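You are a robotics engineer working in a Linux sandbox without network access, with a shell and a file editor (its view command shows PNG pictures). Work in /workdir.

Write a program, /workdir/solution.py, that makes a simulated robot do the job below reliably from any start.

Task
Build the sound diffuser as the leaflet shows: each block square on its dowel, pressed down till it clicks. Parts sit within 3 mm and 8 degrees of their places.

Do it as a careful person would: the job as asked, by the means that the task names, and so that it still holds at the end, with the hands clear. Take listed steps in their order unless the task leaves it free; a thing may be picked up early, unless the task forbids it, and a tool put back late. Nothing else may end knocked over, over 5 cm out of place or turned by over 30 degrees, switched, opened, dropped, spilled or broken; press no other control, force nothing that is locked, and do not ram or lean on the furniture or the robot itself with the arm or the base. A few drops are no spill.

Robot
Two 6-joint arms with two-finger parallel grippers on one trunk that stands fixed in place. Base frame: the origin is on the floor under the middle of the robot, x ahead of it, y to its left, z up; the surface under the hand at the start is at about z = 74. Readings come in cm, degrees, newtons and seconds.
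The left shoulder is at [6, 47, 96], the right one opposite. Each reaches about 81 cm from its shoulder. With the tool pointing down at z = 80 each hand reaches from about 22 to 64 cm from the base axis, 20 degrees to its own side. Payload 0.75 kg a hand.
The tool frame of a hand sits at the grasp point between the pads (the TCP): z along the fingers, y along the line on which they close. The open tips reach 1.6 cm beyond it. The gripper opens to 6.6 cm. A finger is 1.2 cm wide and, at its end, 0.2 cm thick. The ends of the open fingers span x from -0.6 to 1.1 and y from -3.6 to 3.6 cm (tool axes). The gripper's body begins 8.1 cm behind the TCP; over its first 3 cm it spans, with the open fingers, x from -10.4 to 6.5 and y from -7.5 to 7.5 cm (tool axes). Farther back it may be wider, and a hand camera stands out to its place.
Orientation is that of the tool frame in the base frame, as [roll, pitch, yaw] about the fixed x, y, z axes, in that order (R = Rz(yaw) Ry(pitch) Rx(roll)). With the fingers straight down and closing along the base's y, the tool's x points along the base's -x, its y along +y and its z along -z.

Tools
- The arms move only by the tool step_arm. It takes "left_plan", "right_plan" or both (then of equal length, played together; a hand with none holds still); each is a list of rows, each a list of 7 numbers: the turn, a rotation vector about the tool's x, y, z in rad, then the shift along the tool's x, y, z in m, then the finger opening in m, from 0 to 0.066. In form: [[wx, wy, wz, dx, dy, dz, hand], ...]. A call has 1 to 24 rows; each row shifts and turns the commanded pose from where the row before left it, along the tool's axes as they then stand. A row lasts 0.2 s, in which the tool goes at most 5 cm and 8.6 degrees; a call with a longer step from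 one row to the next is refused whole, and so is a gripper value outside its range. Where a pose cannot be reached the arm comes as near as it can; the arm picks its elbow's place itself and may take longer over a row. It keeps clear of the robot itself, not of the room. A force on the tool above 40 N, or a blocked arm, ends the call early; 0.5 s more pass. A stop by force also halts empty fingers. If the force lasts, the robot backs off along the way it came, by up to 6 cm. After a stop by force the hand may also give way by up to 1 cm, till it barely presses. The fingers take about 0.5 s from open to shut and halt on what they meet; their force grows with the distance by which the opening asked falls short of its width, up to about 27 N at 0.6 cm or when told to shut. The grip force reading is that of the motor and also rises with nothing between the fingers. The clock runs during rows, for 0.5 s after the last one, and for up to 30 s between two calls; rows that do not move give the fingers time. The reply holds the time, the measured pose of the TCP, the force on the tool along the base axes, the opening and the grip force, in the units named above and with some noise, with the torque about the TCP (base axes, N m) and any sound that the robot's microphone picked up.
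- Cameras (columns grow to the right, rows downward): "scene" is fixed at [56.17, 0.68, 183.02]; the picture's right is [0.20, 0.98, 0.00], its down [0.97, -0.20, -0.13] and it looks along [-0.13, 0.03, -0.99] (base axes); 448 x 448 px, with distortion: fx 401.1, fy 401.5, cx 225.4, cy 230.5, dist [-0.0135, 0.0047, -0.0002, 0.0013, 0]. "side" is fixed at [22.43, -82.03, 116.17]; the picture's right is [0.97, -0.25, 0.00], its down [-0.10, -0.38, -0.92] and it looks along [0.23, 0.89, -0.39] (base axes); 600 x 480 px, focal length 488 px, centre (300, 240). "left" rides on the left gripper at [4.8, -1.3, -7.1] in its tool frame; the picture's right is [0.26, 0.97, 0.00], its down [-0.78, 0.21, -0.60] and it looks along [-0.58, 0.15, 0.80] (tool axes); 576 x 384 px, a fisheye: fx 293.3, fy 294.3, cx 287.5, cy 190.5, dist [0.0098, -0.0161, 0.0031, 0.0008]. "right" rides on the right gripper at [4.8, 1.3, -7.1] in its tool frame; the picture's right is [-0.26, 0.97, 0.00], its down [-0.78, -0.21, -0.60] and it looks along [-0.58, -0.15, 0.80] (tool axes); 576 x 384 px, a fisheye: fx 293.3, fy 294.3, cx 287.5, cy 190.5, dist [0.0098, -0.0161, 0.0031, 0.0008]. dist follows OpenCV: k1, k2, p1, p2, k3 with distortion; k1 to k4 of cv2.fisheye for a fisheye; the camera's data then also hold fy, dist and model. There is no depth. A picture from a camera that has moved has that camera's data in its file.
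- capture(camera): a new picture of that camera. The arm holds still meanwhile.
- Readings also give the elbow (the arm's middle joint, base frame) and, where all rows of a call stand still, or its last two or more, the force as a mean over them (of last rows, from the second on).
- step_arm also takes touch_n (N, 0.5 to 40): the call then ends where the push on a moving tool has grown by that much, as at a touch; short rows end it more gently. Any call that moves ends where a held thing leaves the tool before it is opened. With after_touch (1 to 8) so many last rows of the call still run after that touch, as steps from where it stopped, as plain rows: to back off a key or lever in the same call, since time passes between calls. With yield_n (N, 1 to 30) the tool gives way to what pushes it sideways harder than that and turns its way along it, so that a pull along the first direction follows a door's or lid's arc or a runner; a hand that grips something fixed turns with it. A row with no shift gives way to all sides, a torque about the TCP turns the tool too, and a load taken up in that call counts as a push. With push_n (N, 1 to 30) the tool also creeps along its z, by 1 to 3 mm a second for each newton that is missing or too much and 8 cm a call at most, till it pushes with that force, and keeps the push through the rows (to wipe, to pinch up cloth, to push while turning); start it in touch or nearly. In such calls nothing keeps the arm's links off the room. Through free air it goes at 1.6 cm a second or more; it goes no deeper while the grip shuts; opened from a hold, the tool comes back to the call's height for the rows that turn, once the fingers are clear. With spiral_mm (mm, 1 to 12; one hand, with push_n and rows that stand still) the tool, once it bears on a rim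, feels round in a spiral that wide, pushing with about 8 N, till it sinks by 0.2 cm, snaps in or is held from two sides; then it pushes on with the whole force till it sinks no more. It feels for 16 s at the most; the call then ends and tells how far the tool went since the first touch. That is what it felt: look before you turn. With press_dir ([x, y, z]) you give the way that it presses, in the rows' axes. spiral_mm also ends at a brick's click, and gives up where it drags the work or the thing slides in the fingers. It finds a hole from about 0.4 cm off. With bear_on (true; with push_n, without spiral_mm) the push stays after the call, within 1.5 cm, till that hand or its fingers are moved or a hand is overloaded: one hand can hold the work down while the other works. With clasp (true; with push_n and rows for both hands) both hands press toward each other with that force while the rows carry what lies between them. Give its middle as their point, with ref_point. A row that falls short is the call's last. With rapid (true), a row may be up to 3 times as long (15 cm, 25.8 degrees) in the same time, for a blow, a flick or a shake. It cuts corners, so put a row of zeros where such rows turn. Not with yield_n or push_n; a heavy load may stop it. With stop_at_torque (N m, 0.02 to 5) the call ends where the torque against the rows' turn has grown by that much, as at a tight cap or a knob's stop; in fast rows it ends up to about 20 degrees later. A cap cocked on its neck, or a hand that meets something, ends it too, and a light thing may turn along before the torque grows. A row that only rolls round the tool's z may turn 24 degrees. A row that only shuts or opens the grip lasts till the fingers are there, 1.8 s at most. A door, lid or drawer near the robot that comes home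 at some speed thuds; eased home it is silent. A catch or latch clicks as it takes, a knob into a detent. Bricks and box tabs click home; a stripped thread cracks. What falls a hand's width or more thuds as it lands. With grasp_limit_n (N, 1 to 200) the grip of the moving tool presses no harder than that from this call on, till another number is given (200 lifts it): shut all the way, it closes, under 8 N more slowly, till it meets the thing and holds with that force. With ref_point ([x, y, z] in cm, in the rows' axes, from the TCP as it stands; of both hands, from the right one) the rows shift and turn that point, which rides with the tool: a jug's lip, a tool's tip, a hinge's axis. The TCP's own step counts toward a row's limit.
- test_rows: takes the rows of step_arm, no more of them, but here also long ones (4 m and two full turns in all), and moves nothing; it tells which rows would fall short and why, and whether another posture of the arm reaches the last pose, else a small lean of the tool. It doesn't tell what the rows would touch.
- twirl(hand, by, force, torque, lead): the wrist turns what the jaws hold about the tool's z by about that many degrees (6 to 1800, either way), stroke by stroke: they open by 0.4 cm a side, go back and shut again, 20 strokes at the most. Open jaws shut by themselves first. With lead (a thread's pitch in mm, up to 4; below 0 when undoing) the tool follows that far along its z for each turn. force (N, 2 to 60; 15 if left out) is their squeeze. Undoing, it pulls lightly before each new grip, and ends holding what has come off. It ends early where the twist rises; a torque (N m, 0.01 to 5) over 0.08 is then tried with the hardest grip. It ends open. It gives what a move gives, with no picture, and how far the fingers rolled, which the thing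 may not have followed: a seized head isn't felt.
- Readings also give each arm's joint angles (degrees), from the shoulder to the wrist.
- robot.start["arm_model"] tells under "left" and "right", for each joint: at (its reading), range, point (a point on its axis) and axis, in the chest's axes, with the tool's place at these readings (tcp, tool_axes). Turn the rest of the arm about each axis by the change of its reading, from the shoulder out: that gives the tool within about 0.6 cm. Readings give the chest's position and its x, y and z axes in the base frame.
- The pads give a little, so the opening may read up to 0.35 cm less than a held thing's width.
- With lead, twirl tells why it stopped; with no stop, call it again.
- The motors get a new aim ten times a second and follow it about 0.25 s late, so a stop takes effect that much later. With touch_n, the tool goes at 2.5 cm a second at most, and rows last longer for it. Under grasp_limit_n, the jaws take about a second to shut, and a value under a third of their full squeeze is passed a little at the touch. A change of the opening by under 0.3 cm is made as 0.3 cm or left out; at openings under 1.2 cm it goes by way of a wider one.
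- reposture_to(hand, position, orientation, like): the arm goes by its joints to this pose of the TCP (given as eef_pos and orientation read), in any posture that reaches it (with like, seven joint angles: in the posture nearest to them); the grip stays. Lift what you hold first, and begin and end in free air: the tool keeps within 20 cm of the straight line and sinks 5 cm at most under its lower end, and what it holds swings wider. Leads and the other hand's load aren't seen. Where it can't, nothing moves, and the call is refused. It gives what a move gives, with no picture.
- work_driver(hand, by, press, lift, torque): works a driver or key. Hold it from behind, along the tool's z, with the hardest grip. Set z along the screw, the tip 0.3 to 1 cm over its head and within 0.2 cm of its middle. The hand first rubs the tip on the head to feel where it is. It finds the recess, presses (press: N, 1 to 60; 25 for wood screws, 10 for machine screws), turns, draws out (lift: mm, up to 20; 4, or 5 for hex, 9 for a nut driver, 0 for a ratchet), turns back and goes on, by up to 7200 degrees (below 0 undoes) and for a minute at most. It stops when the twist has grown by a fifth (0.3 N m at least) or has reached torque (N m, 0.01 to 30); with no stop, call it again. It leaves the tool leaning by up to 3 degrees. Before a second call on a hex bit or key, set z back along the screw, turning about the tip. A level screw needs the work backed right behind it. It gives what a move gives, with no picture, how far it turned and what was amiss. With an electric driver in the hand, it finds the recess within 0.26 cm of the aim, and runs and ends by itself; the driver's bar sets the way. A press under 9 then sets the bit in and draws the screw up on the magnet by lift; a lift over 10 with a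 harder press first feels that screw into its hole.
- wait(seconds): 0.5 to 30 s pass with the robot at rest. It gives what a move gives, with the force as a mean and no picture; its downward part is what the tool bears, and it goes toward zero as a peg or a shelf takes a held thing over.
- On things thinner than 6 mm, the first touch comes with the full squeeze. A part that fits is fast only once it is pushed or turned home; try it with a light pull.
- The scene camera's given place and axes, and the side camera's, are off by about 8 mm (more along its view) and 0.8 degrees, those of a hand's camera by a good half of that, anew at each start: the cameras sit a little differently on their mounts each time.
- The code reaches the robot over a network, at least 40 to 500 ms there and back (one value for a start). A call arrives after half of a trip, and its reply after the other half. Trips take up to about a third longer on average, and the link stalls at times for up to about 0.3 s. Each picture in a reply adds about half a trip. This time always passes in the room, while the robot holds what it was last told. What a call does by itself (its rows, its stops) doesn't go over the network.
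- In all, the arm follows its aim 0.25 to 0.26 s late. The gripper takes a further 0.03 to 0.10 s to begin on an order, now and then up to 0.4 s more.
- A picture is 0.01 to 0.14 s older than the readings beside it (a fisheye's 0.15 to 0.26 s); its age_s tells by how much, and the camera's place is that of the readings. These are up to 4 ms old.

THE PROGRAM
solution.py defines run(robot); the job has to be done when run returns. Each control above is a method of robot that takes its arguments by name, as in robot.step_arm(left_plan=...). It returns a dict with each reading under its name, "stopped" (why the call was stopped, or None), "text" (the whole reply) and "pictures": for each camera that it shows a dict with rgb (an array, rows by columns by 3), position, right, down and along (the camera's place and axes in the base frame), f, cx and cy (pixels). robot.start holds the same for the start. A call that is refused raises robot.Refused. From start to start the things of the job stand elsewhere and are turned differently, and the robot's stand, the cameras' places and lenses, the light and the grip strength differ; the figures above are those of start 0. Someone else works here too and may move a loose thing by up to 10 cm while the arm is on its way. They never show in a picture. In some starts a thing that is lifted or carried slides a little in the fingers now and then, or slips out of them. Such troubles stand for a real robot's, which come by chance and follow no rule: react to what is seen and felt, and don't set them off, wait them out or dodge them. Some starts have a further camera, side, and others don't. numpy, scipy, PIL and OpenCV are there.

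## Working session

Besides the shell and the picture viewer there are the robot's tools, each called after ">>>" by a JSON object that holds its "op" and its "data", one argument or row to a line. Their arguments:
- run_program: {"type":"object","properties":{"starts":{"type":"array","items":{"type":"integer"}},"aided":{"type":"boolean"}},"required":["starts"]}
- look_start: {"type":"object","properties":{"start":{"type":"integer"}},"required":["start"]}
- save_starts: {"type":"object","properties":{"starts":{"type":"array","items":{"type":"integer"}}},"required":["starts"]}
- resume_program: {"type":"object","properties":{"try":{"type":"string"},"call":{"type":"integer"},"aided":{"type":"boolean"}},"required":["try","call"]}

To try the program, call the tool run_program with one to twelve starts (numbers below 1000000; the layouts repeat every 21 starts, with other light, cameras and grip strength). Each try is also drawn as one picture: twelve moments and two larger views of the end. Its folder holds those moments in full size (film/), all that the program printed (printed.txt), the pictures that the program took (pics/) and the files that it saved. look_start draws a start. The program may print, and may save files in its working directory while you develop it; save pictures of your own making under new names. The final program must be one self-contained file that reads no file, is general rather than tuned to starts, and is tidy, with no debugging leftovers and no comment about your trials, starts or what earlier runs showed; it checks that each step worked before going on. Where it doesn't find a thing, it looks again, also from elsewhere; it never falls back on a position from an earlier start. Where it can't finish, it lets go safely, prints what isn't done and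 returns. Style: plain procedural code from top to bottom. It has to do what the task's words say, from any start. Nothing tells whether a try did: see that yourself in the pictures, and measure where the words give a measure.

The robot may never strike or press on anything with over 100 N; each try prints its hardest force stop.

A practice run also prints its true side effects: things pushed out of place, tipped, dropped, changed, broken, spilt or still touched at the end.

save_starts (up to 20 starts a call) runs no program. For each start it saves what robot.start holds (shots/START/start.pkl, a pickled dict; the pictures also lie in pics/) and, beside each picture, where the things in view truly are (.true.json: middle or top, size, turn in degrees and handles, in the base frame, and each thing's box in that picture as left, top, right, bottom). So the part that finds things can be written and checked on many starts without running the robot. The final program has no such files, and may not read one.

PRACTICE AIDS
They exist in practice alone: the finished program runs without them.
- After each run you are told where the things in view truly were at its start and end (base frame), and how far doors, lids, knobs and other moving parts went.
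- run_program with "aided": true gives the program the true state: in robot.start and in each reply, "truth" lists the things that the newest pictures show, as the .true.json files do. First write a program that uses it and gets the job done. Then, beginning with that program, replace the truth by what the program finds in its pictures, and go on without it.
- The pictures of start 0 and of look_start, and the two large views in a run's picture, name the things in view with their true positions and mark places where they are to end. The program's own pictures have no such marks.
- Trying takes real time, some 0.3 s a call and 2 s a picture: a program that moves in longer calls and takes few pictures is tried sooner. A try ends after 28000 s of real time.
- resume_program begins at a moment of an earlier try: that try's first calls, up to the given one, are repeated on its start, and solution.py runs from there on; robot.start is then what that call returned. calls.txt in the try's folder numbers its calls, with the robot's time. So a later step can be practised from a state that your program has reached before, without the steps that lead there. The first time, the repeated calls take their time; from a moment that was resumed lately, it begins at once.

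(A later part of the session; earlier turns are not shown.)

>>> {"op": "run_program", "data": {
  "starts": [212,213,214,215,216,217,218,219,220,221,222,223]
}}

```text
start 212: the program ran to its end; ended at 1030 s after 731 calls; force stops 0; side effects: none; picture: runs/022_start212/film.png
truly, at the start (base frame, cm): diffuser board middle [49.5, 7.0, 74.6], turned -90.0 degrees; cream diffuser block middle [31.3, 5.2, 75.2], turned -10.0 degrees; cream diffuser block middle [30.7, -14.0, 75.2], turned 176.0 degrees; cream diffuser block middle [50.6, -7.4, 75.2], turned 155.0 degrees; cream diffuser block middle [33.7, -2.5, 75.2], turned -3.0 degrees; orange diffuser block middle [37.1, 35.8, 76.0], turned 161.0 degrees; orange diffuser block middle [33.5, 17.8, 76.0], turned 105.0 degrees; orange diffuser block middle [56.0, 41.8, 76.0], turned -21.0 degrees; orange diffuser block middle [58.7, -13.8, 76.0], turned -21.0 degrees; teal diffuser block middle [59.9, 22.7, 76.0], turned 73.0 degrees; teal diffuser block middle [39.4, -19.6, 76.0], turned 18.0 degrees; teal diffuser block middle [44.7, 41.4, 76.0], turned 83.0 degrees; teal diffuser block middle [40.1, -11.3, 76.0], turned -155.0 degrees; brown diffuser block middle [48.1, 25.0, 76.0], turned -39.0 degrees; brown diffuser block middle [62.8, 34.4, 76.0], turned 172.0 degrees; brown diffuser block middle [59.2, -25.7, 76.0], turned 106.0 degrees
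truly, at the end (base frame, cm): diffuser board middle [49.2, 8.7, 74.6], turned -91.0 degrees; cream diffuser block middle [54.4, 10.7, 76.5], turned 0.0 degrees; cream diffuser block middle [41.7, 6.7, 76.5], turned 180.0 degrees; cream diffuser block middle [41.8, 15.1, 76.5], turned -91.0 degrees; cream diffuser block middle [45.9, 2.4, 76.5], turned -1.0 degrees; orange diffuser block middle [50.2, 15.0, 77.7], turned 179.0 degrees; orange diffuser block middle [54.3, 2.3, 77.7], turned 180.0 degrees; orange diffuser block middle [41.7, 2.5, 77.7], turned 90.0 degrees; orange diffuser block middle [35.0, 28.8, 76.5], turned -150.0 degrees; teal diffuser block middle [59.9, 22.7, 76.0], turned 73.0 degrees; teal diffuser block middle [39.4, -19.6, 76.0], turned 18.0 degrees; teal diffuser block middle [44.7, 41.4, 76.0], turned 83.0 degrees; teal diffuser block middle [39.1, -14.1, 76.0], turned -154.0 degrees; brown diffuser block middle [48.1, 25.0, 76.0], turned -39.0 degrees; brown diffuser block middle [62.8, 34.4, 76.0], turned 172.0 degrees; brown diffuser block middle [59.2, -25.7, 76.0], turned 106.0 degrees
not done: the teal block in row 1, column 1
not done: the brown block in row 1, column 3
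not done: the brown block in row 2, column 2
not done: the teal block in row 2, column 4
not done: the brown block in row 3, column 1
not done: the orange block in row 3, column 2
not done: the teal block in row 3, column 3
not done: the teal block in row 4, column 2
last setback: the held block cannot be made out
setbacks 22 clock 1029.1 looks 178 home 7

start 213: the program ran to its end; ended at 1316 s after 902 calls; force stops 0; side effects: none; picture: runs/022_start213/film.png
truly, at the start (base frame, cm): diffuser board middle [40.4, -2.8, 74.6], turned 100.0 degrees; cream diffuser block middle [33.5, 16.1, 75.2], turned 12.0 degrees; cream diffuser block middle [59.1, 2.7, 75.2], turned 149.0 degrees; cream diffuser block middle [67.4, -30.8, 75.2], turned 98.0 degrees; cream diffuser block middle [59.1, -25.6, 75.2], turned -171.0 degrees; orange diffuser block middle [40.9, 30.3, 76.0], turned -31.0 degrees; orange diffuser block middle [40.8, 13.1, 76.0], turned 122.0 degrees; orange diffuser block middle [59.9, 14.0, 76.0], turned -57.0 degrees; orange diffuser block middle [45.6, -27.8, 76.0], turned 165.0 degrees; teal diffuser block middle [53.7, 35.0, 76.0], turned -4.0 degrees; teal diffuser block middle [59.2, -8.5, 76.0], turned 178.0 degrees; teal diffuser block middle [52.7, 18.1, 76.0], turned -151.0 degrees; teal diffuser block middle [58.9, -16.9, 76.0], turned 158.0 degrees; brown diffuser block middle [70.3, 27.2, 76.0], turned 69.0 degrees; brown diffuser block middle [43.1, 22.0, 76.0], turned 12.0 degrees; brown diffuser block middle [40.1, -21.4, 76.0], turned 156.0 degrees
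truly, at the end (base frame, cm): diffuser board middle [40.4, -3.2, 74.6], turned 102.0 degrees; cream diffuser block middle [47.3, 0.4, 76.5], turned 101.0 degrees; cream diffuser block middle [35.8, -6.4, 76.5], turned 102.0 degrees; cream diffuser block middle [42.3, 3.6, 76.5], turned 102.0 degrees; cream diffuser block middle [49.0, -7.8, 76.5], turned -78.0 degrees; orange diffuser block middle [46.4, 4.5, 77.7], turned -167.0 degrees; orange diffuser block middle [34.1, 1.9, 77.7], turned -168.0 degrees; orange diffuser block middle [40.8, -9.6, 77.7], turned 12.0 degrees; orange diffuser block middle [44.0, -4.6, 77.7], turned -168.0 degrees; teal diffuser block middle [36.7, -10.5, 79.0], turned -78.0 degrees; teal diffuser block middle [48.2, -3.7, 79.0], turned -78.0 degrees; teal diffuser block middle [38.2, 2.7, 79.0], turned -168.0 degrees; teal diffuser block middle [43.2, -0.5, 79.0], turned -167.0 degrees; brown diffuser block middle [34.9, -2.2, 80.2], turned -168.0 degrees; brown diffuser block middle [39.9, -5.5, 80.2], turned 102.0 degrees; brown diffuser block middle [44.9, -8.7, 80.2], turned -77.0 degrees
all blocks have clicked home
setbacks None clock 1315.8 looks 197 home 15

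start 214: the program ran to its end; ended at 1150 s after 902 calls; force stops 0; side effects: none; picture: runs/022_start214/film.png
truly, at the start (base frame, cm): diffuser board middle [49.5, 7.0, 74.6], turned -90.0 degrees; cream diffuser block middle [48.7, 33.0, 75.2], turned 120.0 degrees; cream diffuser block middle [57.0, -10.9, 75.2], turned -152.0 degrees; cream diffuser block middle [32.5, 6.8, 75.2], turned 57.0 degrees; cream diffuser block middle [43.8, -8.6, 75.2], turned -127.0 degrees; orange diffuser block middle [39.7, 30.8, 76.0], turned 151.0 degrees; orange diffuser block middle [32.0, 14.7, 76.0], turned -124.0 degrees; orange diffuser block middle [31.5, 39.4, 76.0], turned 30.0 degrees; orange diffuser block middle [32.4, -4.9, 76.0], turned -18.0 degrees; teal diffuser block middle [48.0, 21.7, 77.7], turned -95.0 degrees; teal diffuser block middle [47.0, -20.0, 76.0], turned -150.0 degrees; teal diffuser block middle [39.5, 22.8, 76.0], turned 155.0 degrees; teal diffuser block middle [35.0, -14.7, 76.0], turned 19.0 degrees; brown diffuser block middle [58.5, 28.1, 76.0], turned 156.0 degrees; brown diffuser block middle [60.5, 40.2, 76.0], turned -124.0 degrees; brown diffuser block middle [58.5, -18.3, 76.0], turned 2.0 degrees
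truly, at the end (base frame, cm): diffuser board middle [49.4, 6.2, 74.6], turned -89.0 degrees; cream diffuser block middle [46.1, -0.2, 76.5], turned 90.0 degrees; cream diffuser block middle [41.8, 12.4, 76.5], turned -180.0 degrees; cream diffuser block middle [54.4, 8.3, 76.5], turned 1.0 degrees; cream diffuser block middle [41.9, 4.0, 76.5], turned -89.0 degrees; orange diffuser block middle [46.0, 8.2, 77.7], turned -179.0 degrees; orange diffuser block middle [54.5, -0.1, 77.7], turned -179.0 degrees; orange diffuser block middle [50.2, 12.5, 77.7], turned -180.0 degrees; orange diffuser block middle [41.9, -0.2, 77.7], turned -179.0 degrees; teal diffuser block middle [50.3, -0.1, 79.0], turned 0.0 degrees; teal diffuser block middle [41.8, 8.2, 79.0], turned -180.0 degrees; teal diffuser block middle [54.4, 12.5, 79.0], turned 180.0 degrees; teal diffuser block middle [46.1, 4.0, 79.0], turned 91.0 degrees; brown diffuser block middle [50.2, 8.3, 80.2], turned 90.0 degrees; brown diffuser block middle [54.5, 4.1, 80.2], turned 90.0 degrees; brown diffuser block middle [46.0, 12.4, 80.2], turned -89.0 degrees
all blocks have clicked home
setbacks 1 clock 1150.1 looks 204 home 15

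start 215: the program ran to its end; ended at 518 s after 264 calls; force stops 0; side effects: none; picture: runs/022_start215/film.png
truly, at the start (base frame, cm): diffuser board middle [49.5, -3.0, 74.6], turned -90.0 degrees; cream diffuser block middle [58.7, 11.6, 75.2], turned -49.0 degrees; cream diffuser block middle [35.9, -20.5, 75.2], turned 179.0 degrees; cream diffuser block middle [30.4, -29.9, 75.2], turned 104.0 degrees; cream diffuser block middle [51.7, 10.8, 75.2], turned -88.0 degrees; orange diffuser block middle [34.3, 12.8, 76.0], turned 141.0 degrees; orange diffuser block middle [42.9, 12.0, 76.0], turned 21.0 degrees; orange diffuser block middle [45.5, 32.5, 76.0], turned 170.0 degrees; orange diffuser block middle [42.6, -28.7, 76.0], turned -64.0 degrees; teal diffuser block middle [56.3, 24.1, 76.0], turned -93.0 degrees; teal diffuser block middle [55.6, -23.5, 76.0], turned 179.0 degrees; teal diffuser block middle [66.1, 30.2, 76.0], turned 70.0 degrees; teal diffuser block middle [57.4, -17.2, 76.0], turned -8.0 degrees; brown diffuser block middle [32.0, -3.7, 76.0], turned 92.0 degrees; brown diffuser block middle [46.7, 23.1, 76.0], turned 35.0 degrees; brown diffuser block middle [33.3, -11.5, 76.0], turned 173.0 degrees
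truly, at the end (base frame, cm): diffuser board middle [48.9, -3.3, 74.6], turned -89.0 degrees; cream diffuser block middle [58.7, 11.6, 75.2], turned -49.0 degrees; cream diffuser block middle [53.9, -1.1, 76.5], turned -179.0 degrees; cream diffuser block middle [32.1, -28.8, 75.2], turned 90.0 degrees; cream diffuser block middle [41.3, 2.9, 76.5], turned -180.0 degrees; orange diffuser block middle [34.3, 12.8, 76.0], turned 141.0 degrees; orange diffuser block middle [42.9, 12.0, 76.0], turned 21.0 degrees; orange diffuser block middle [45.5, 32.5, 76.0], turned 170.0 degrees; orange diffuser block middle [42.6, -28.7, 76.0], turned -64.0 degrees; teal diffuser block middle [56.3, 24.1, 76.0], turned -93.0 degrees; teal diffuser block middle [55.6, -23.5, 76.0], turned 179.0 degrees; teal diffuser block middle [66.1, 30.2, 76.0], turned 70.0 degrees; teal diffuser block middle [57.4, -17.2, 76.0], turned -8.0 degrees; brown diffuser block middle [32.0, -3.7, 76.0], turned 92.0 degrees; brown diffuser block middle [46.7, 23.1, 76.0], turned 35.0 degrees; brown diffuser block middle [32.9, -11.6, 76.0], turned 174.0 degrees
not done: the teal block in row 1, column 1
not done: the brown block in row 1, column 3
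not done: the orange block in row 1, column 4
not done: the orange block in row 2, column 1
not done: the brown block in row 2, column 2
not done: the teal block in row 2, column 4
not done: the brown block in row 3, column 1
not done: the orange block in row 3, column 2
not done: the teal block in row 3, column 3
not done: the cream block in row 3, column 4
not done: the teal block in row 4, column 2
not done: the cream block in row 4, column 3
not done: the orange block in row 4, column 4
last setback: the cream block is not as it was
setbacks 24 clock 517.7 looks 101 home 2

start 216: the program ran to its end; ended at 1109 s after 911 calls; force stops 0; side effects: none; picture: runs/022_start216/film.png
truly, at the start (base frame, cm): diffuser board middle [49.5, 7.0, 74.6], turned -90.0 degrees; cream diffuser block middle [34.1, 30.8, 75.2], turned -153.0 degrees; cream diffuser block middle [59.5, -10.1, 75.2], turned 47.0 degrees; cream diffuser block middle [31.4, -17.5, 75.2], turned -58.0 degrees; cream diffuser block middle [32.1, 11.9, 75.2], turned 1.0 degrees; orange diffuser block middle [59.4, 31.3, 76.0], turned -95.0 degrees; orange diffuser block middle [62.2, 40.9, 76.0], turned 80.0 degrees; orange diffuser block middle [37.3, 23.1, 76.0], turned -179.0 degrees; orange diffuser block middle [29.2, -2.1, 76.0], turned 165.0 degrees; teal diffuser block middle [50.3, 42.5, 76.0], turned 163.0 degrees; teal diffuser block middle [45.3, -10.3, 76.0], turned 108.0 degrees; teal diffuser block middle [69.0, 32.9, 76.0], turned -176.0 degrees; teal diffuser block middle [38.5, -14.4, 76.0], turned 88.0 degrees; brown diffuser block middle [38.9, 42.2, 76.0], turned 71.0 degrees; brown diffuser block middle [50.1, 28.0, 76.0], turned 53.0 degrees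; brown diffuser block middle [54.7, -24.1, 76.0], turned 45.0 degrees
truly, at the end (base frame, cm): diffuser board middle [49.3, 6.3, 74.6], turned -92.0 degrees; cream diffuser block middle [54.4, 8.3, 76.5], turned -1.0 degrees; cream diffuser block middle [41.7, 4.4, 76.5], turned 94.0 degrees; cream diffuser block middle [41.9, 12.8, 76.5], turned -91.0 degrees; cream diffuser block middle [45.8, 0.1, 76.5], turned 89.0 degrees; orange diffuser block middle [50.3, 12.6, 77.7], turned 88.0 degrees; orange diffuser block middle [46.0, 8.5, 77.7], turned -2.0 degrees; orange diffuser block middle [54.2, -0.1, 77.7], turned 179.0 degrees; orange diffuser block middle [41.6, 0.2, 77.7], turned -92.0 degrees; teal diffuser block middle [54.5, 12.5, 79.0], turned 178.0 degrees; teal diffuser block middle [41.8, 8.6, 79.0], turned 178.0 degrees; teal diffuser block middle [50.0, 0.0, 79.0], turned 178.0 degrees; teal diffuser block middle [45.9, 4.3, 79.0], turned 179.0 degrees; brown diffuser block middle [54.3, 4.1, 80.2], turned 89.0 degrees; brown diffuser block middle [50.2, 8.4, 80.2], turned 90.0 degrees; brown diffuser block middle [46.1, 12.7, 80.2], turned 89.0 degrees
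all blocks have clicked home
setbacks 2 clock 1108.8 looks 212 home 15

start 217: the program ran to its end; ended at 1097 s after 840 calls; force stops 0; side effects: none; picture: runs/022_start217/film.png
truly, at the start (base frame, cm): diffuser board middle [49.5, 7.0, 74.6], turned -90.0 degrees; cream diffuser block middle [69.8, 37.4, 75.2], turned -168.0 degrees; cream diffuser block middle [31.9, 6.6, 75.2], turned 20.0 degrees; cream diffuser block middle [31.1, -2.5, 75.2], turned -44.0 degrees; cream diffuser block middle [42.4, -16.2, 75.2], turned 111.0 degrees; orange diffuser block middle [31.7, 26.8, 76.0], turned 111.0 degrees; orange diffuser block middle [38.7, 28.1, 76.0], turned 72.0 degrees; orange diffuser block middle [41.4, 39.5, 76.0], turned 157.0 degrees; orange diffuser block middle [43.3, -7.2, 76.0], turned -56.0 degrees; teal diffuser block middle [51.5, 29.6, 76.0], turned 1.0 degrees; teal diffuser block middle [54.7, -8.1, 76.0], turned -155.0 degrees; teal diffuser block middle [50.9, 38.7, 76.0], turned 42.0 degrees; teal diffuser block middle [57.9, -19.0, 76.0], turned 144.0 degrees; brown diffuser block middle [60.3, 20.6, 76.0], turned -62.0 degrees; brown diffuser block middle [43.0, 20.7, 76.0], turned 3.0 degrees; brown diffuser block middle [34.1, -13.4, 76.0], turned 81.0 degrees
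truly, at the end (base frame, cm): diffuser board middle [49.3, 7.6, 74.6], turned -92.0 degrees; cream diffuser block middle [42.0, 14.1, 76.5], turned 89.0 degrees; cream diffuser block middle [54.4, 9.6, 76.5], turned 178.0 degrees; cream diffuser block middle [45.8, 1.4, 76.5], turned -91.0 degrees; cream diffuser block middle [41.7, 5.7, 76.5], turned 89.0 degrees; orange diffuser block middle [46.0, 9.8, 77.7], turned 179.0 degrees; orange diffuser block middle [54.2, 1.2, 77.7], turned 179.0 degrees; orange diffuser block middle [50.4, 13.9, 77.7], turned 88.0 degrees; orange diffuser block middle [41.6, 1.5, 77.7], turned -92.0 degrees; teal diffuser block middle [41.8, 9.9, 79.0], turned -1.0 degrees; teal diffuser block middle [45.9, 5.6, 79.0], turned 178.0 degrees; teal diffuser block middle [50.0, 1.3, 79.0], turned 89.0 degrees; teal diffuser block middle [54.6, 13.8, 79.0], turned -1.0 degrees; brown diffuser block middle [50.2, 9.7, 80.2], turned 89.0 degrees; brown diffuser block middle [46.2, 14.0, 80.2], turned 89.0 degrees; brown diffuser block middle [54.3, 5.4, 80.2], turned 88.0 degrees
all blocks have clicked home
setbacks 1 clock 1096.4 looks 192 home 15

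start 218: the program ran to its end; ended at 1265 s after 795 calls; force stops 0; side effects: none; picture: runs/022_start218/film.png
truly, at the start (base frame, cm): diffuser board middle [51.2, 6.9, 74.6], turned -84.0 degrees; cream diffuser block middle [30.9, 36.5, 75.2], turned 123.0 degrees; cream diffuser block middle [32.5, 3.3, 75.2], turned 5.0 degrees; cream diffuser block middle [35.8, -17.6, 75.2], turned -101.0 degrees; cream diffuser block middle [32.3, 10.4, 75.2], turned -91.0 degrees; orange diffuser block middle [58.2, 28.6, 76.0], turned 16.0 degrees; orange diffuser block middle [48.6, 24.0, 76.5], turned -93.0 degrees; orange diffuser block middle [56.4, 37.3, 76.0], turned -177.0 degrees; orange diffuser block middle [73.8, -19.5, 76.0], turned 53.0 degrees; teal diffuser block middle [35.2, 25.0, 76.0], turned 16.0 degrees; teal diffuser block middle [35.4, -9.5, 76.0], turned 126.0 degrees; teal diffuser block middle [47.6, 32.6, 76.0], turned -34.0 degrees; teal diffuser block middle [48.1, -19.7, 76.0], turned -60.0 degrees; brown diffuser block middle [45.1, 40.5, 76.0], turned -36.0 degrees; brown diffuser block middle [66.4, 43.6, 76.0], turned -141.0 degrees; brown diffuser block middle [50.5, -9.9, 76.0], turned 17.0 degrees
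truly, at the end (base frame, cm): diffuser board middle [50.4, 6.9, 74.6], turned -83.0 degrees; cream diffuser block middle [47.9, 0.2, 76.5], turned -173.0 degrees; cream diffuser block middle [43.2, 3.9, 76.5], turned 7.0 degrees; cream diffuser block middle [42.2, 12.2, 76.5], turned -174.0 degrees; cream diffuser block middle [55.2, 9.6, 76.5], turned -172.0 degrees; orange diffuser block middle [46.9, 8.5, 77.7], turned -173.0 degrees; orange diffuser block middle [56.2, 1.2, 77.7], turned -85.0 degrees; orange diffuser block middle [43.7, -0.3, 77.7], turned -174.0 degrees; orange diffuser block middle [50.5, 13.2, 77.7], turned 97.0 degrees; teal diffuser block middle [47.4, 4.4, 79.0], turned 97.0 degrees; teal diffuser block middle [52.1, 0.7, 79.0], turned -172.0 degrees; teal diffuser block middle [54.7, 13.7, 79.0], turned 97.0 degrees; teal diffuser block middle [42.7, 8.0, 79.0], turned -173.0 degrees; brown diffuser block middle [51.1, 9.0, 80.2], turned -173.0 degrees; brown diffuser block middle [55.7, 5.4, 80.2], turned 96.0 degrees; brown diffuser block middle [46.4, 12.7, 80.2], turned 97.0 degrees
all blocks have clicked home
setbacks 1 clock 1264.6 looks 177 home 15

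start 219: the program ran to its end; ended at 1428 s after 907 calls; force stops 0; side effects: none; picture: runs/022_start219/film.png
truly, at the start (base frame, cm): diffuser board middle [49.5, -3.0, 74.6], turned -90.0 degrees; cream diffuser block middle [42.1, 24.2, 75.2], turned -11.0 degrees; cream diffuser block middle [60.9, -29.4, 75.2], turned -50.0 degrees; cream diffuser block middle [30.6, -25.5, 75.2], turned -103.0 degrees; cream diffuser block middle [70.3, -28.4, 75.2], turned -26.0 degrees; orange diffuser block middle [49.2, 27.9, 76.0], turned -27.0 degrees; orange diffuser block middle [46.6, 12.3, 76.0], turned 138.0 degrees; orange diffuser block middle [31.9, -5.1, 76.0], turned -11.0 degrees; orange diffuser block middle [51.5, -19.8, 76.0], turned -147.0 degrees; teal diffuser block middle [39.4, 34.8, 76.0], turned 50.0 degrees; teal diffuser block middle [31.2, -17.2, 76.0], turned -19.0 degrees; teal diffuser block middle [35.9, 15.0, 76.0], turned -172.0 degrees; teal diffuser block middle [32.8, -34.8, 76.0], turned 117.0 degrees; brown diffuser block middle [58.6, 18.4, 76.0], turned -104.0 degrees; brown diffuser block middle [59.9, 34.9, 76.0], turned -142.0 degrees; brown diffuser block middle [41.4, -19.5, 76.0], turned -93.0 degrees
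truly, at the end (base frame, cm): diffuser board middle [48.6, -2.6, 74.6], turned -86.0 degrees; cream diffuser block middle [40.7, 3.2, 76.5], turned 4.0 degrees; cream diffuser block middle [53.6, -0.1, 76.5], turned -86.0 degrees; cream diffuser block middle [41.3, -5.2, 76.5], turned -176.0 degrees; cream diffuser block middle [45.8, -9.1, 76.5], turned -86.0 degrees; orange diffuser block middle [49.1, 3.8, 77.7], turned 94.0 degrees; orange diffuser block middle [45.2, -0.7, 77.7], turned -177.0 degrees; orange diffuser block middle [54.1, -8.5, 77.7], turned -85.0 degrees; orange diffuser block middle [41.6, -9.4, 77.7], turned -86.0 degrees; teal diffuser block middle [53.3, 4.1, 79.0], turned 4.0 degrees; teal diffuser block middle [50.0, -8.8, 79.0], turned -86.0 degrees; teal diffuser block middle [41.0, -1.0, 79.0], turned -176.0 degrees; teal diffuser block middle [45.5, -4.9, 79.0], turned -176.0 degrees; brown diffuser block middle [44.9, 3.5, 80.2], turned 94.0 degrees; brown diffuser block middle [49.4, -0.4, 80.2], turned -177.0 degrees; brown diffuser block middle [53.8, -4.3, 80.2], turned -176.0 degrees
all blocks have clicked home
setbacks 2 clock 1427.0 looks 206 home 15

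start 220: the program ran to its end; ended at 1356 s after 791 calls; force stops 0; side effects: none; picture: runs/022_start220/film.png
truly, at the start (base frame, cm): diffuser board middle [46.5, 13.2, 74.6], turned -3.0 degrees; cream diffuser block middle [49.4, 36.0, 75.2], turned -40.0 degrees; cream diffuser block middle [31.8, 17.3, 75.2], turned 86.0 degrees; cream diffuser block middle [59.8, -9.4, 75.2], turned 165.0 degrees; cream diffuser block middle [31.1, 0.2, 75.2], turned -128.0 degrees; orange diffuser block middle [31.8, 9.6, 76.0], turned -178.0 degrees; orange diffuser block middle [36.5, 48.9, 76.0], turned 146.0 degrees; orange diffuser block middle [60.8, 13.9, 76.0], turned 70.0 degrees; orange diffuser block middle [45.8, -1.9, 76.0], turned 168.0 degrees; teal diffuser block middle [59.0, 33.8, 76.0], turned -34.0 degrees; teal diffuser block middle [33.3, -13.8, 76.0], turned -107.0 degrees; teal diffuser block middle [46.7, 45.2, 76.0], turned 86.0 degrees; teal diffuser block middle [56.4, -18.8, 76.0], turned -77.0 degrees; brown diffuser block middle [39.1, 30.8, 76.0], turned 161.0 degrees; brown diffuser block middle [57.4, 46.3, 76.0], turned 151.0 degrees; brown diffuser block middle [48.8, -9.4, 76.0], turned -162.0 degrees
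truly, at the end (base frame, cm): diffuser board middle [46.6, 13.2, 74.6], turned -5.0 degrees; cream diffuser block middle [39.7, 6.2, 76.5], turned -95.0 degrees; cream diffuser block middle [52.6, 9.4, 76.5], turned 175.0 degrees; cream diffuser block middle [44.9, 18.4, 76.5], turned -5.0 degrees; cream diffuser block middle [48.1, 5.6, 76.5], turned 176.0 degrees; orange diffuser block middle [44.2, 10.1, 77.7], turned 175.0 degrees; orange diffuser block middle [53.3, 17.8, 77.7], turned 84.0 degrees; orange diffuser block middle [40.4, 14.6, 77.7], turned 85.0 degrees; orange diffuser block middle [52.3, 5.2, 77.7], turned 85.0 degrees; teal diffuser block middle [40.7, 18.8, 79.0], turned 86.0 degrees; teal diffuser block middle [48.4, 9.7, 79.0], turned -95.0 degrees; teal diffuser block middle [52.9, 13.6, 79.0], turned 86.0 degrees; teal diffuser block middle [43.9, 5.9, 79.0], turned -95.0 degrees; brown diffuser block middle [40.0, 10.4, 80.2], turned 175.0 degrees; brown diffuser block middle [49.1, 18.1, 80.2], turned 85.0 degrees; brown diffuser block middle [44.6, 14.3, 80.2], turned -4.0 degrees
all blocks have clicked home
setbacks None clock 1355.1 looks 180 home 15

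start 221: the program ran to its end; ended at 1296 s after 954 calls; force stops 0; side effects: none; picture: runs/022_start221/film.png
truly, at the start (base frame, cm): diffuser board middle [49.5, 7.0, 74.6], turned -90.0 degrees; cream diffuser block middle [32.5, 20.6, 75.2], turned -119.0 degrees; cream diffuser block middle [37.9, -11.8, 75.2], turned 96.0 degrees; cream diffuser block middle [50.8, -19.5, 75.2], turned 69.0 degrees; cream diffuser block middle [33.1, 2.4, 75.2], turned 64.0 degrees; orange diffuser block middle [32.7, 30.9, 76.0], turned -41.0 degrees; orange diffuser block middle [62.2, 35.2, 76.0], turned -12.0 degrees; orange diffuser block middle [31.8, 10.6, 76.0], turned -156.0 degrees; orange diffuser block middle [46.2, -11.8, 76.0], turned -74.0 degrees; teal diffuser block middle [49.8, 23.9, 76.0], turned -145.0 degrees; teal diffuser block middle [43.3, -25.6, 76.0], turned 86.0 degrees; teal diffuser block middle [59.5, 23.9, 76.0], turned -66.0 degrees; teal diffuser block middle [54.3, -7.7, 76.0], turned -174.0 degrees; brown diffuser block middle [40.5, 23.7, 76.0], turned 86.0 degrees; brown diffuser block middle [44.5, 35.9, 76.0], turned 92.0 degrees; brown diffuser block middle [68.0, -19.9, 76.0], turned 22.0 degrees
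truly, at the end (base frame, cm): diffuser board middle [48.5, 7.2, 74.6], turned -90.0 degrees; cream diffuser block middle [53.6, 9.4, 76.5], turned 1.0 degrees; cream diffuser block middle [41.0, 5.1, 76.5], turned 0.0 degrees; cream diffuser block middle [41.0, 13.5, 76.5], turned -90.0 degrees; cream diffuser block middle [45.2, 0.9, 76.5], turned 91.0 degrees; orange diffuser block middle [41.0, 0.9, 77.7], turned 180.0 degrees; orange diffuser block middle [45.2, 9.3, 77.7], turned 180.0 degrees; orange diffuser block middle [49.4, 13.5, 77.7], turned 90.0 degrees; orange diffuser block middle [53.6, 1.0, 77.7], turned -179.0 degrees; teal diffuser block middle [53.6, 13.6, 79.0], turned 90.0 degrees; teal diffuser block middle [49.4, 0.9, 79.0], turned -179.0 degrees; teal diffuser block middle [41.0, 9.3, 79.0], turned -180.0 degrees; teal diffuser block middle [45.2, 5.1, 79.0], turned -179.0 degrees; brown diffuser block middle [49.4, 9.3, 80.2], turned 90.0 degrees; brown diffuser block middle [53.6, 5.2, 80.2], turned 91.0 degrees; brown diffuser block middle [45.2, 13.5, 80.2], turned 90.0 degrees
all blocks have clicked home
setbacks 3 clock 1295.6 looks 215 home 15

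start 222: the program ran to its end; ended at 1333 s after 851 calls; force stops 0; side effects: none; picture: runs/022_start222/film.png
truly, at the start (base frame, cm): diffuser board middle [49.5, -3.0, 74.6], turned -90.0 degrees; cream diffuser block middle [41.6, 28.3, 75.2], turned -25.0 degrees; cream diffuser block middle [47.7, -30.9, 75.2], turned -88.0 degrees; cream diffuser block middle [33.8, -28.9, 75.2], turned -125.0 degrees; cream diffuser block middle [34.9, -4.3, 75.2], turned 2.0 degrees; orange diffuser block middle [31.5, 25.5, 76.0], turned 176.0 degrees; orange diffuser block middle [54.6, 13.8, 76.0], turned 127.0 degrees; orange diffuser block middle [31.8, 15.3, 76.0], turned -139.0 degrees; orange diffuser block middle [42.4, -21.9, 76.0], turned -151.0 degrees; teal diffuser block middle [44.3, 37.2, 76.0], turned 163.0 degrees; teal diffuser block middle [31.2, -10.4, 76.0], turned -3.0 degrees; teal diffuser block middle [45.7, 18.8, 76.0], turned -72.0 degrees; teal diffuser block middle [52.8, -17.5, 76.0], turned -16.0 degrees; brown diffuser block middle [68.1, 25.4, 76.0], turned -4.0 degrees; brown diffuser block middle [33.4, 4.8, 76.0], turned -52.0 degrees; brown diffuser block middle [63.8, -34.8, 76.0], turned 115.0 degrees
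truly, at the end (base frame, cm): diffuser board middle [49.0, -3.5, 74.6], turned -89.0 degrees; cream diffuser block middle [41.3, 2.6, 76.5], turned -178.0 degrees; cream diffuser block middle [41.5, -5.8, 76.5], turned 1.0 degrees; cream diffuser block middle [54.0, -1.3, 76.5], turned 92.0 degrees; cream diffuser block middle [45.8, -9.9, 76.5], turned 1.0 degrees; orange diffuser block middle [45.6, -1.5, 77.7], turned -180.0 degrees; orange diffuser block middle [41.6, -10.0, 77.7], turned -89.0 degrees; orange diffuser block middle [54.2, -9.7, 77.7], turned -179.0 degrees; orange diffuser block middle [49.7, 2.8, 77.7], turned -88.0 degrees; teal diffuser block middle [53.9, 2.9, 79.0], turned -179.0 degrees; teal diffuser block middle [45.7, -5.7, 79.0], turned 91.0 degrees; teal diffuser block middle [41.4, -1.6, 79.0], turned -180.0 degrees; teal diffuser block middle [50.0, -9.8, 79.0], turned -89.0 degrees; brown diffuser block middle [45.5, 2.7, 80.2], turned 91.0 degrees; brown diffuser block middle [49.8, -1.4, 80.2], turned 92.0 degrees; brown diffuser block middle [54.1, -5.5, 80.2], turned -89.0 degrees
all blocks have clicked home
setbacks None clock 1332.1 looks 190 home 15

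start 223: the program ran to its end; ended at 1042 s after 815 calls; force stops 0; side effects: none; picture: runs/022_start223/film.png
truly, at the start (base frame, cm): diffuser board middle [49.5, -3.0, 74.6], turned -90.0 degrees; cream diffuser block middle [33.8, 3.2, 75.2], turned -59.0 degrees; cream diffuser block middle [34.9, -4.5, 75.2], turned -80.0 degrees; cream diffuser block middle [36.5, -29.6, 75.2], turned -51.0 degrees; cream diffuser block middle [31.1, -12.2, 75.2], turned 155.0 degrees; orange diffuser block middle [42.0, 36.7, 76.0], turned 61.0 degrees; orange diffuser block middle [33.1, 10.9, 76.0], turned 138.0 degrees; orange diffuser block middle [52.4, 11.6, 76.0], turned -57.0 degrees; orange diffuser block middle [42.2, -17.9, 76.0], turned 71.0 degrees; teal diffuser block middle [33.0, 22.6, 76.0], turned -79.0 degrees; teal diffuser block middle [32.8, -21.3, 76.0], turned -157.0 degrees; teal diffuser block middle [52.5, 23.3, 76.0], turned 80.0 degrees; teal diffuser block middle [50.9, -19.8, 76.0], turned 106.0 degrees; brown diffuser block middle [41.6, 18.3, 76.0], turned -72.0 degrees; brown diffuser block middle [61.6, 26.4, 76.0], turned 91.0 degrees; brown diffuser block middle [48.8, -34.5, 76.0], turned 107.0 degrees
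truly, at the end (base frame, cm): diffuser board middle [49.2, -3.1, 74.6], turned -89.0 degrees; cream diffuser block middle [41.6, 3.1, 76.5], turned 0.0 degrees; cream diffuser block middle [54.3, -0.9, 76.5], turned 0.0 degrees; cream diffuser block middle [41.7, -5.3, 76.5], turned 1.0 degrees; cream diffuser block middle [46.0, -9.4, 76.5], turned 90.0 degrees; orange diffuser block middle [50.0, 3.2, 77.7], turned 89.0 degrees; orange diffuser block middle [45.9, -1.0, 77.7], turned -179.0 degrees; orange diffuser block middle [41.8, -9.5, 77.7], turned -91.0 degrees; orange diffuser block middle [54.4, -9.3, 77.7], turned -179.0 degrees; teal diffuser block middle [41.7, -1.1, 79.0], turned -180.0 degrees; teal diffuser block middle [45.9, -5.2, 79.0], turned 91.0 degrees; teal diffuser block middle [54.2, 3.3, 79.0], turned 91.0 degrees; teal diffuser block middle [50.2, -9.4, 79.0], turned 91.0 degrees; brown diffuser block middle [45.8, 3.2, 80.2], turned 91.0 degrees; brown diffuser block middle [50.1, -1.0, 80.2], turned 90.0 degrees; brown diffuser block middle [54.3, -5.1, 80.2], turned -179.0 degrees
all blocks have clicked home
setbacks 1 clock 1042.2 looks 186 home 15
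```

```bash
cd /workdir && ls && ls runs | tail -40 && python3 ev.py runs/022_* | head -80
```

```text
armerr.pkl
build.py
colours.npy
dbg.py
dev.py
drops.py
e2.py
e3.py
e4.py
e5.py
e6.py
e7.py
e8.py
e9.py
eaid.py
ebase.py
ev.py
fitted.pkl
lint.py
mkres.py
mont.py
pics
postures.py
px13.npy
res.py
rp.py
runs
shots
solution.py
src
src_v1
src_v2
src_v3
src_v4
src_v5
src_v6
start0
sub.py
t1.py
t10.py
t11.py
t12.py
t13.py
t14.py
t15.py
t16.py
t17.py
t18.py
t2.py
t20.py
t21.py
t22.py
t23.py
t23b.py
t24.py
t25.py
t26.py
t27.py
t28.py
t29.py
t3.py
t30.py
t31.py
t32.py
t33.py
t34.py
t35.py
t36.py
t37.py
t4.py
t40.py
t41.py
t42.py
t43.py
t44.py
t45.py
t46.py
t47.py
t48.py
t49.py
t5.py
t50.py
t6.py
t7.py
t8.py
t9.py
v
017_start125
017_start126
017_start127
017_start128
018_start121
018_start123
018_start124
018_start127
018_start128
018_start129
018_start130
018_start131
018_start132
018_start133
019_start200
019_start201
019_start202
019_start203
019_start204
019_start205
019_start206
019_start207
019_start208
019_start209
019_start210
019_start211
020_start128
021_start131
022_start212
022_start213
022_start214
022_start215
022_start216
022_start217
022_start218
022_start219
022_start220
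022_start221
022_start222
022_start223
022_start212 | setbacks 22 clock 1029.1 looks 178 home 7 |  | slips 1 hauls 0 seeks 1 noclick 0
       {'the left arm was stopped': 1, 'the held block cannot be made out': 21}
022_start213 | setbacks None clock 1315.8 looks 197 home 15 |  | slips 0 hauls 1 seeks 0 noclick 0
022_start214 | setbacks 1 clock 1150.1 looks 204 home 15 |  | slips 1 hauls 0 seeks 0 noclick 0
       {'the left arm was stopped': 1}
022_start215 | setbacks 24 clock 517.7 looks 101 home 2 |  | slips 0 hauls 0 seeks 0 noclick 0
       {'the cream block is not as it was': 24}
022_start216 | setbacks 2 clock 1108.8 looks 212 home 15 |  | slips 1 hauls 0 seeks 1 noclick 1
       {'the left arm was stopped': 1, 'the brown block is not as it was': 1}
022_start217 | setbacks 1 clock 1096.4 looks 192 home 15 |  | slips 0 hauls 0 seeks 0 noclick 0
       {'the cream block is not as it was': 1}
022_start218 | setbacks 1 clock 1264.6 looks 177 home 15 |  | slips 0 hauls 2 seeks 0 noclick 0
       {'the fingers met something': 1}
022_start219 | setbacks 2 clock 1427.0 looks 206 home 15 |  | slips 1 hauls 0 seeks 1 noclick 0
       {"a pose is out of the left arm's reach": 1, 'the right arm was stopped': 1}
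022_start220 | setbacks None clock 1355.1 looks 180 home 15 |  | slips 0 hauls 1 seeks 0 noclick 0
022_start221 | setbacks 3 clock 1295.6 looks 215 home 15 |  | slips 2 hauls 0 seeks 1 noclick 1
       {'the cream block is not as it was': 1, 'the left arm was stopped': 2}
022_start222 | setbacks None clock 1332.1 looks 190 home 15 |  | slips 0 hauls 0 seeks 0 noclick 0
022_start223 | setbacks 1 clock 1042.2 looks 186 home 15 |  | slips 1 hauls 0 seeks 1 noclick 0
       {'the right arm was stopped': 1}
```

```bash
cd /workdir && wc -l src/*
```

```text
    99 src/a_geom.py
   126 src/b_kin.py
   124 src/c_model.py
   354 src/d_vision.py
   137 src/e_motion.py
   246 src/f_find.py
   297 src/g_map.py
   306 src/h_plan.py
   547 src/i_job.py
  2236 total
```

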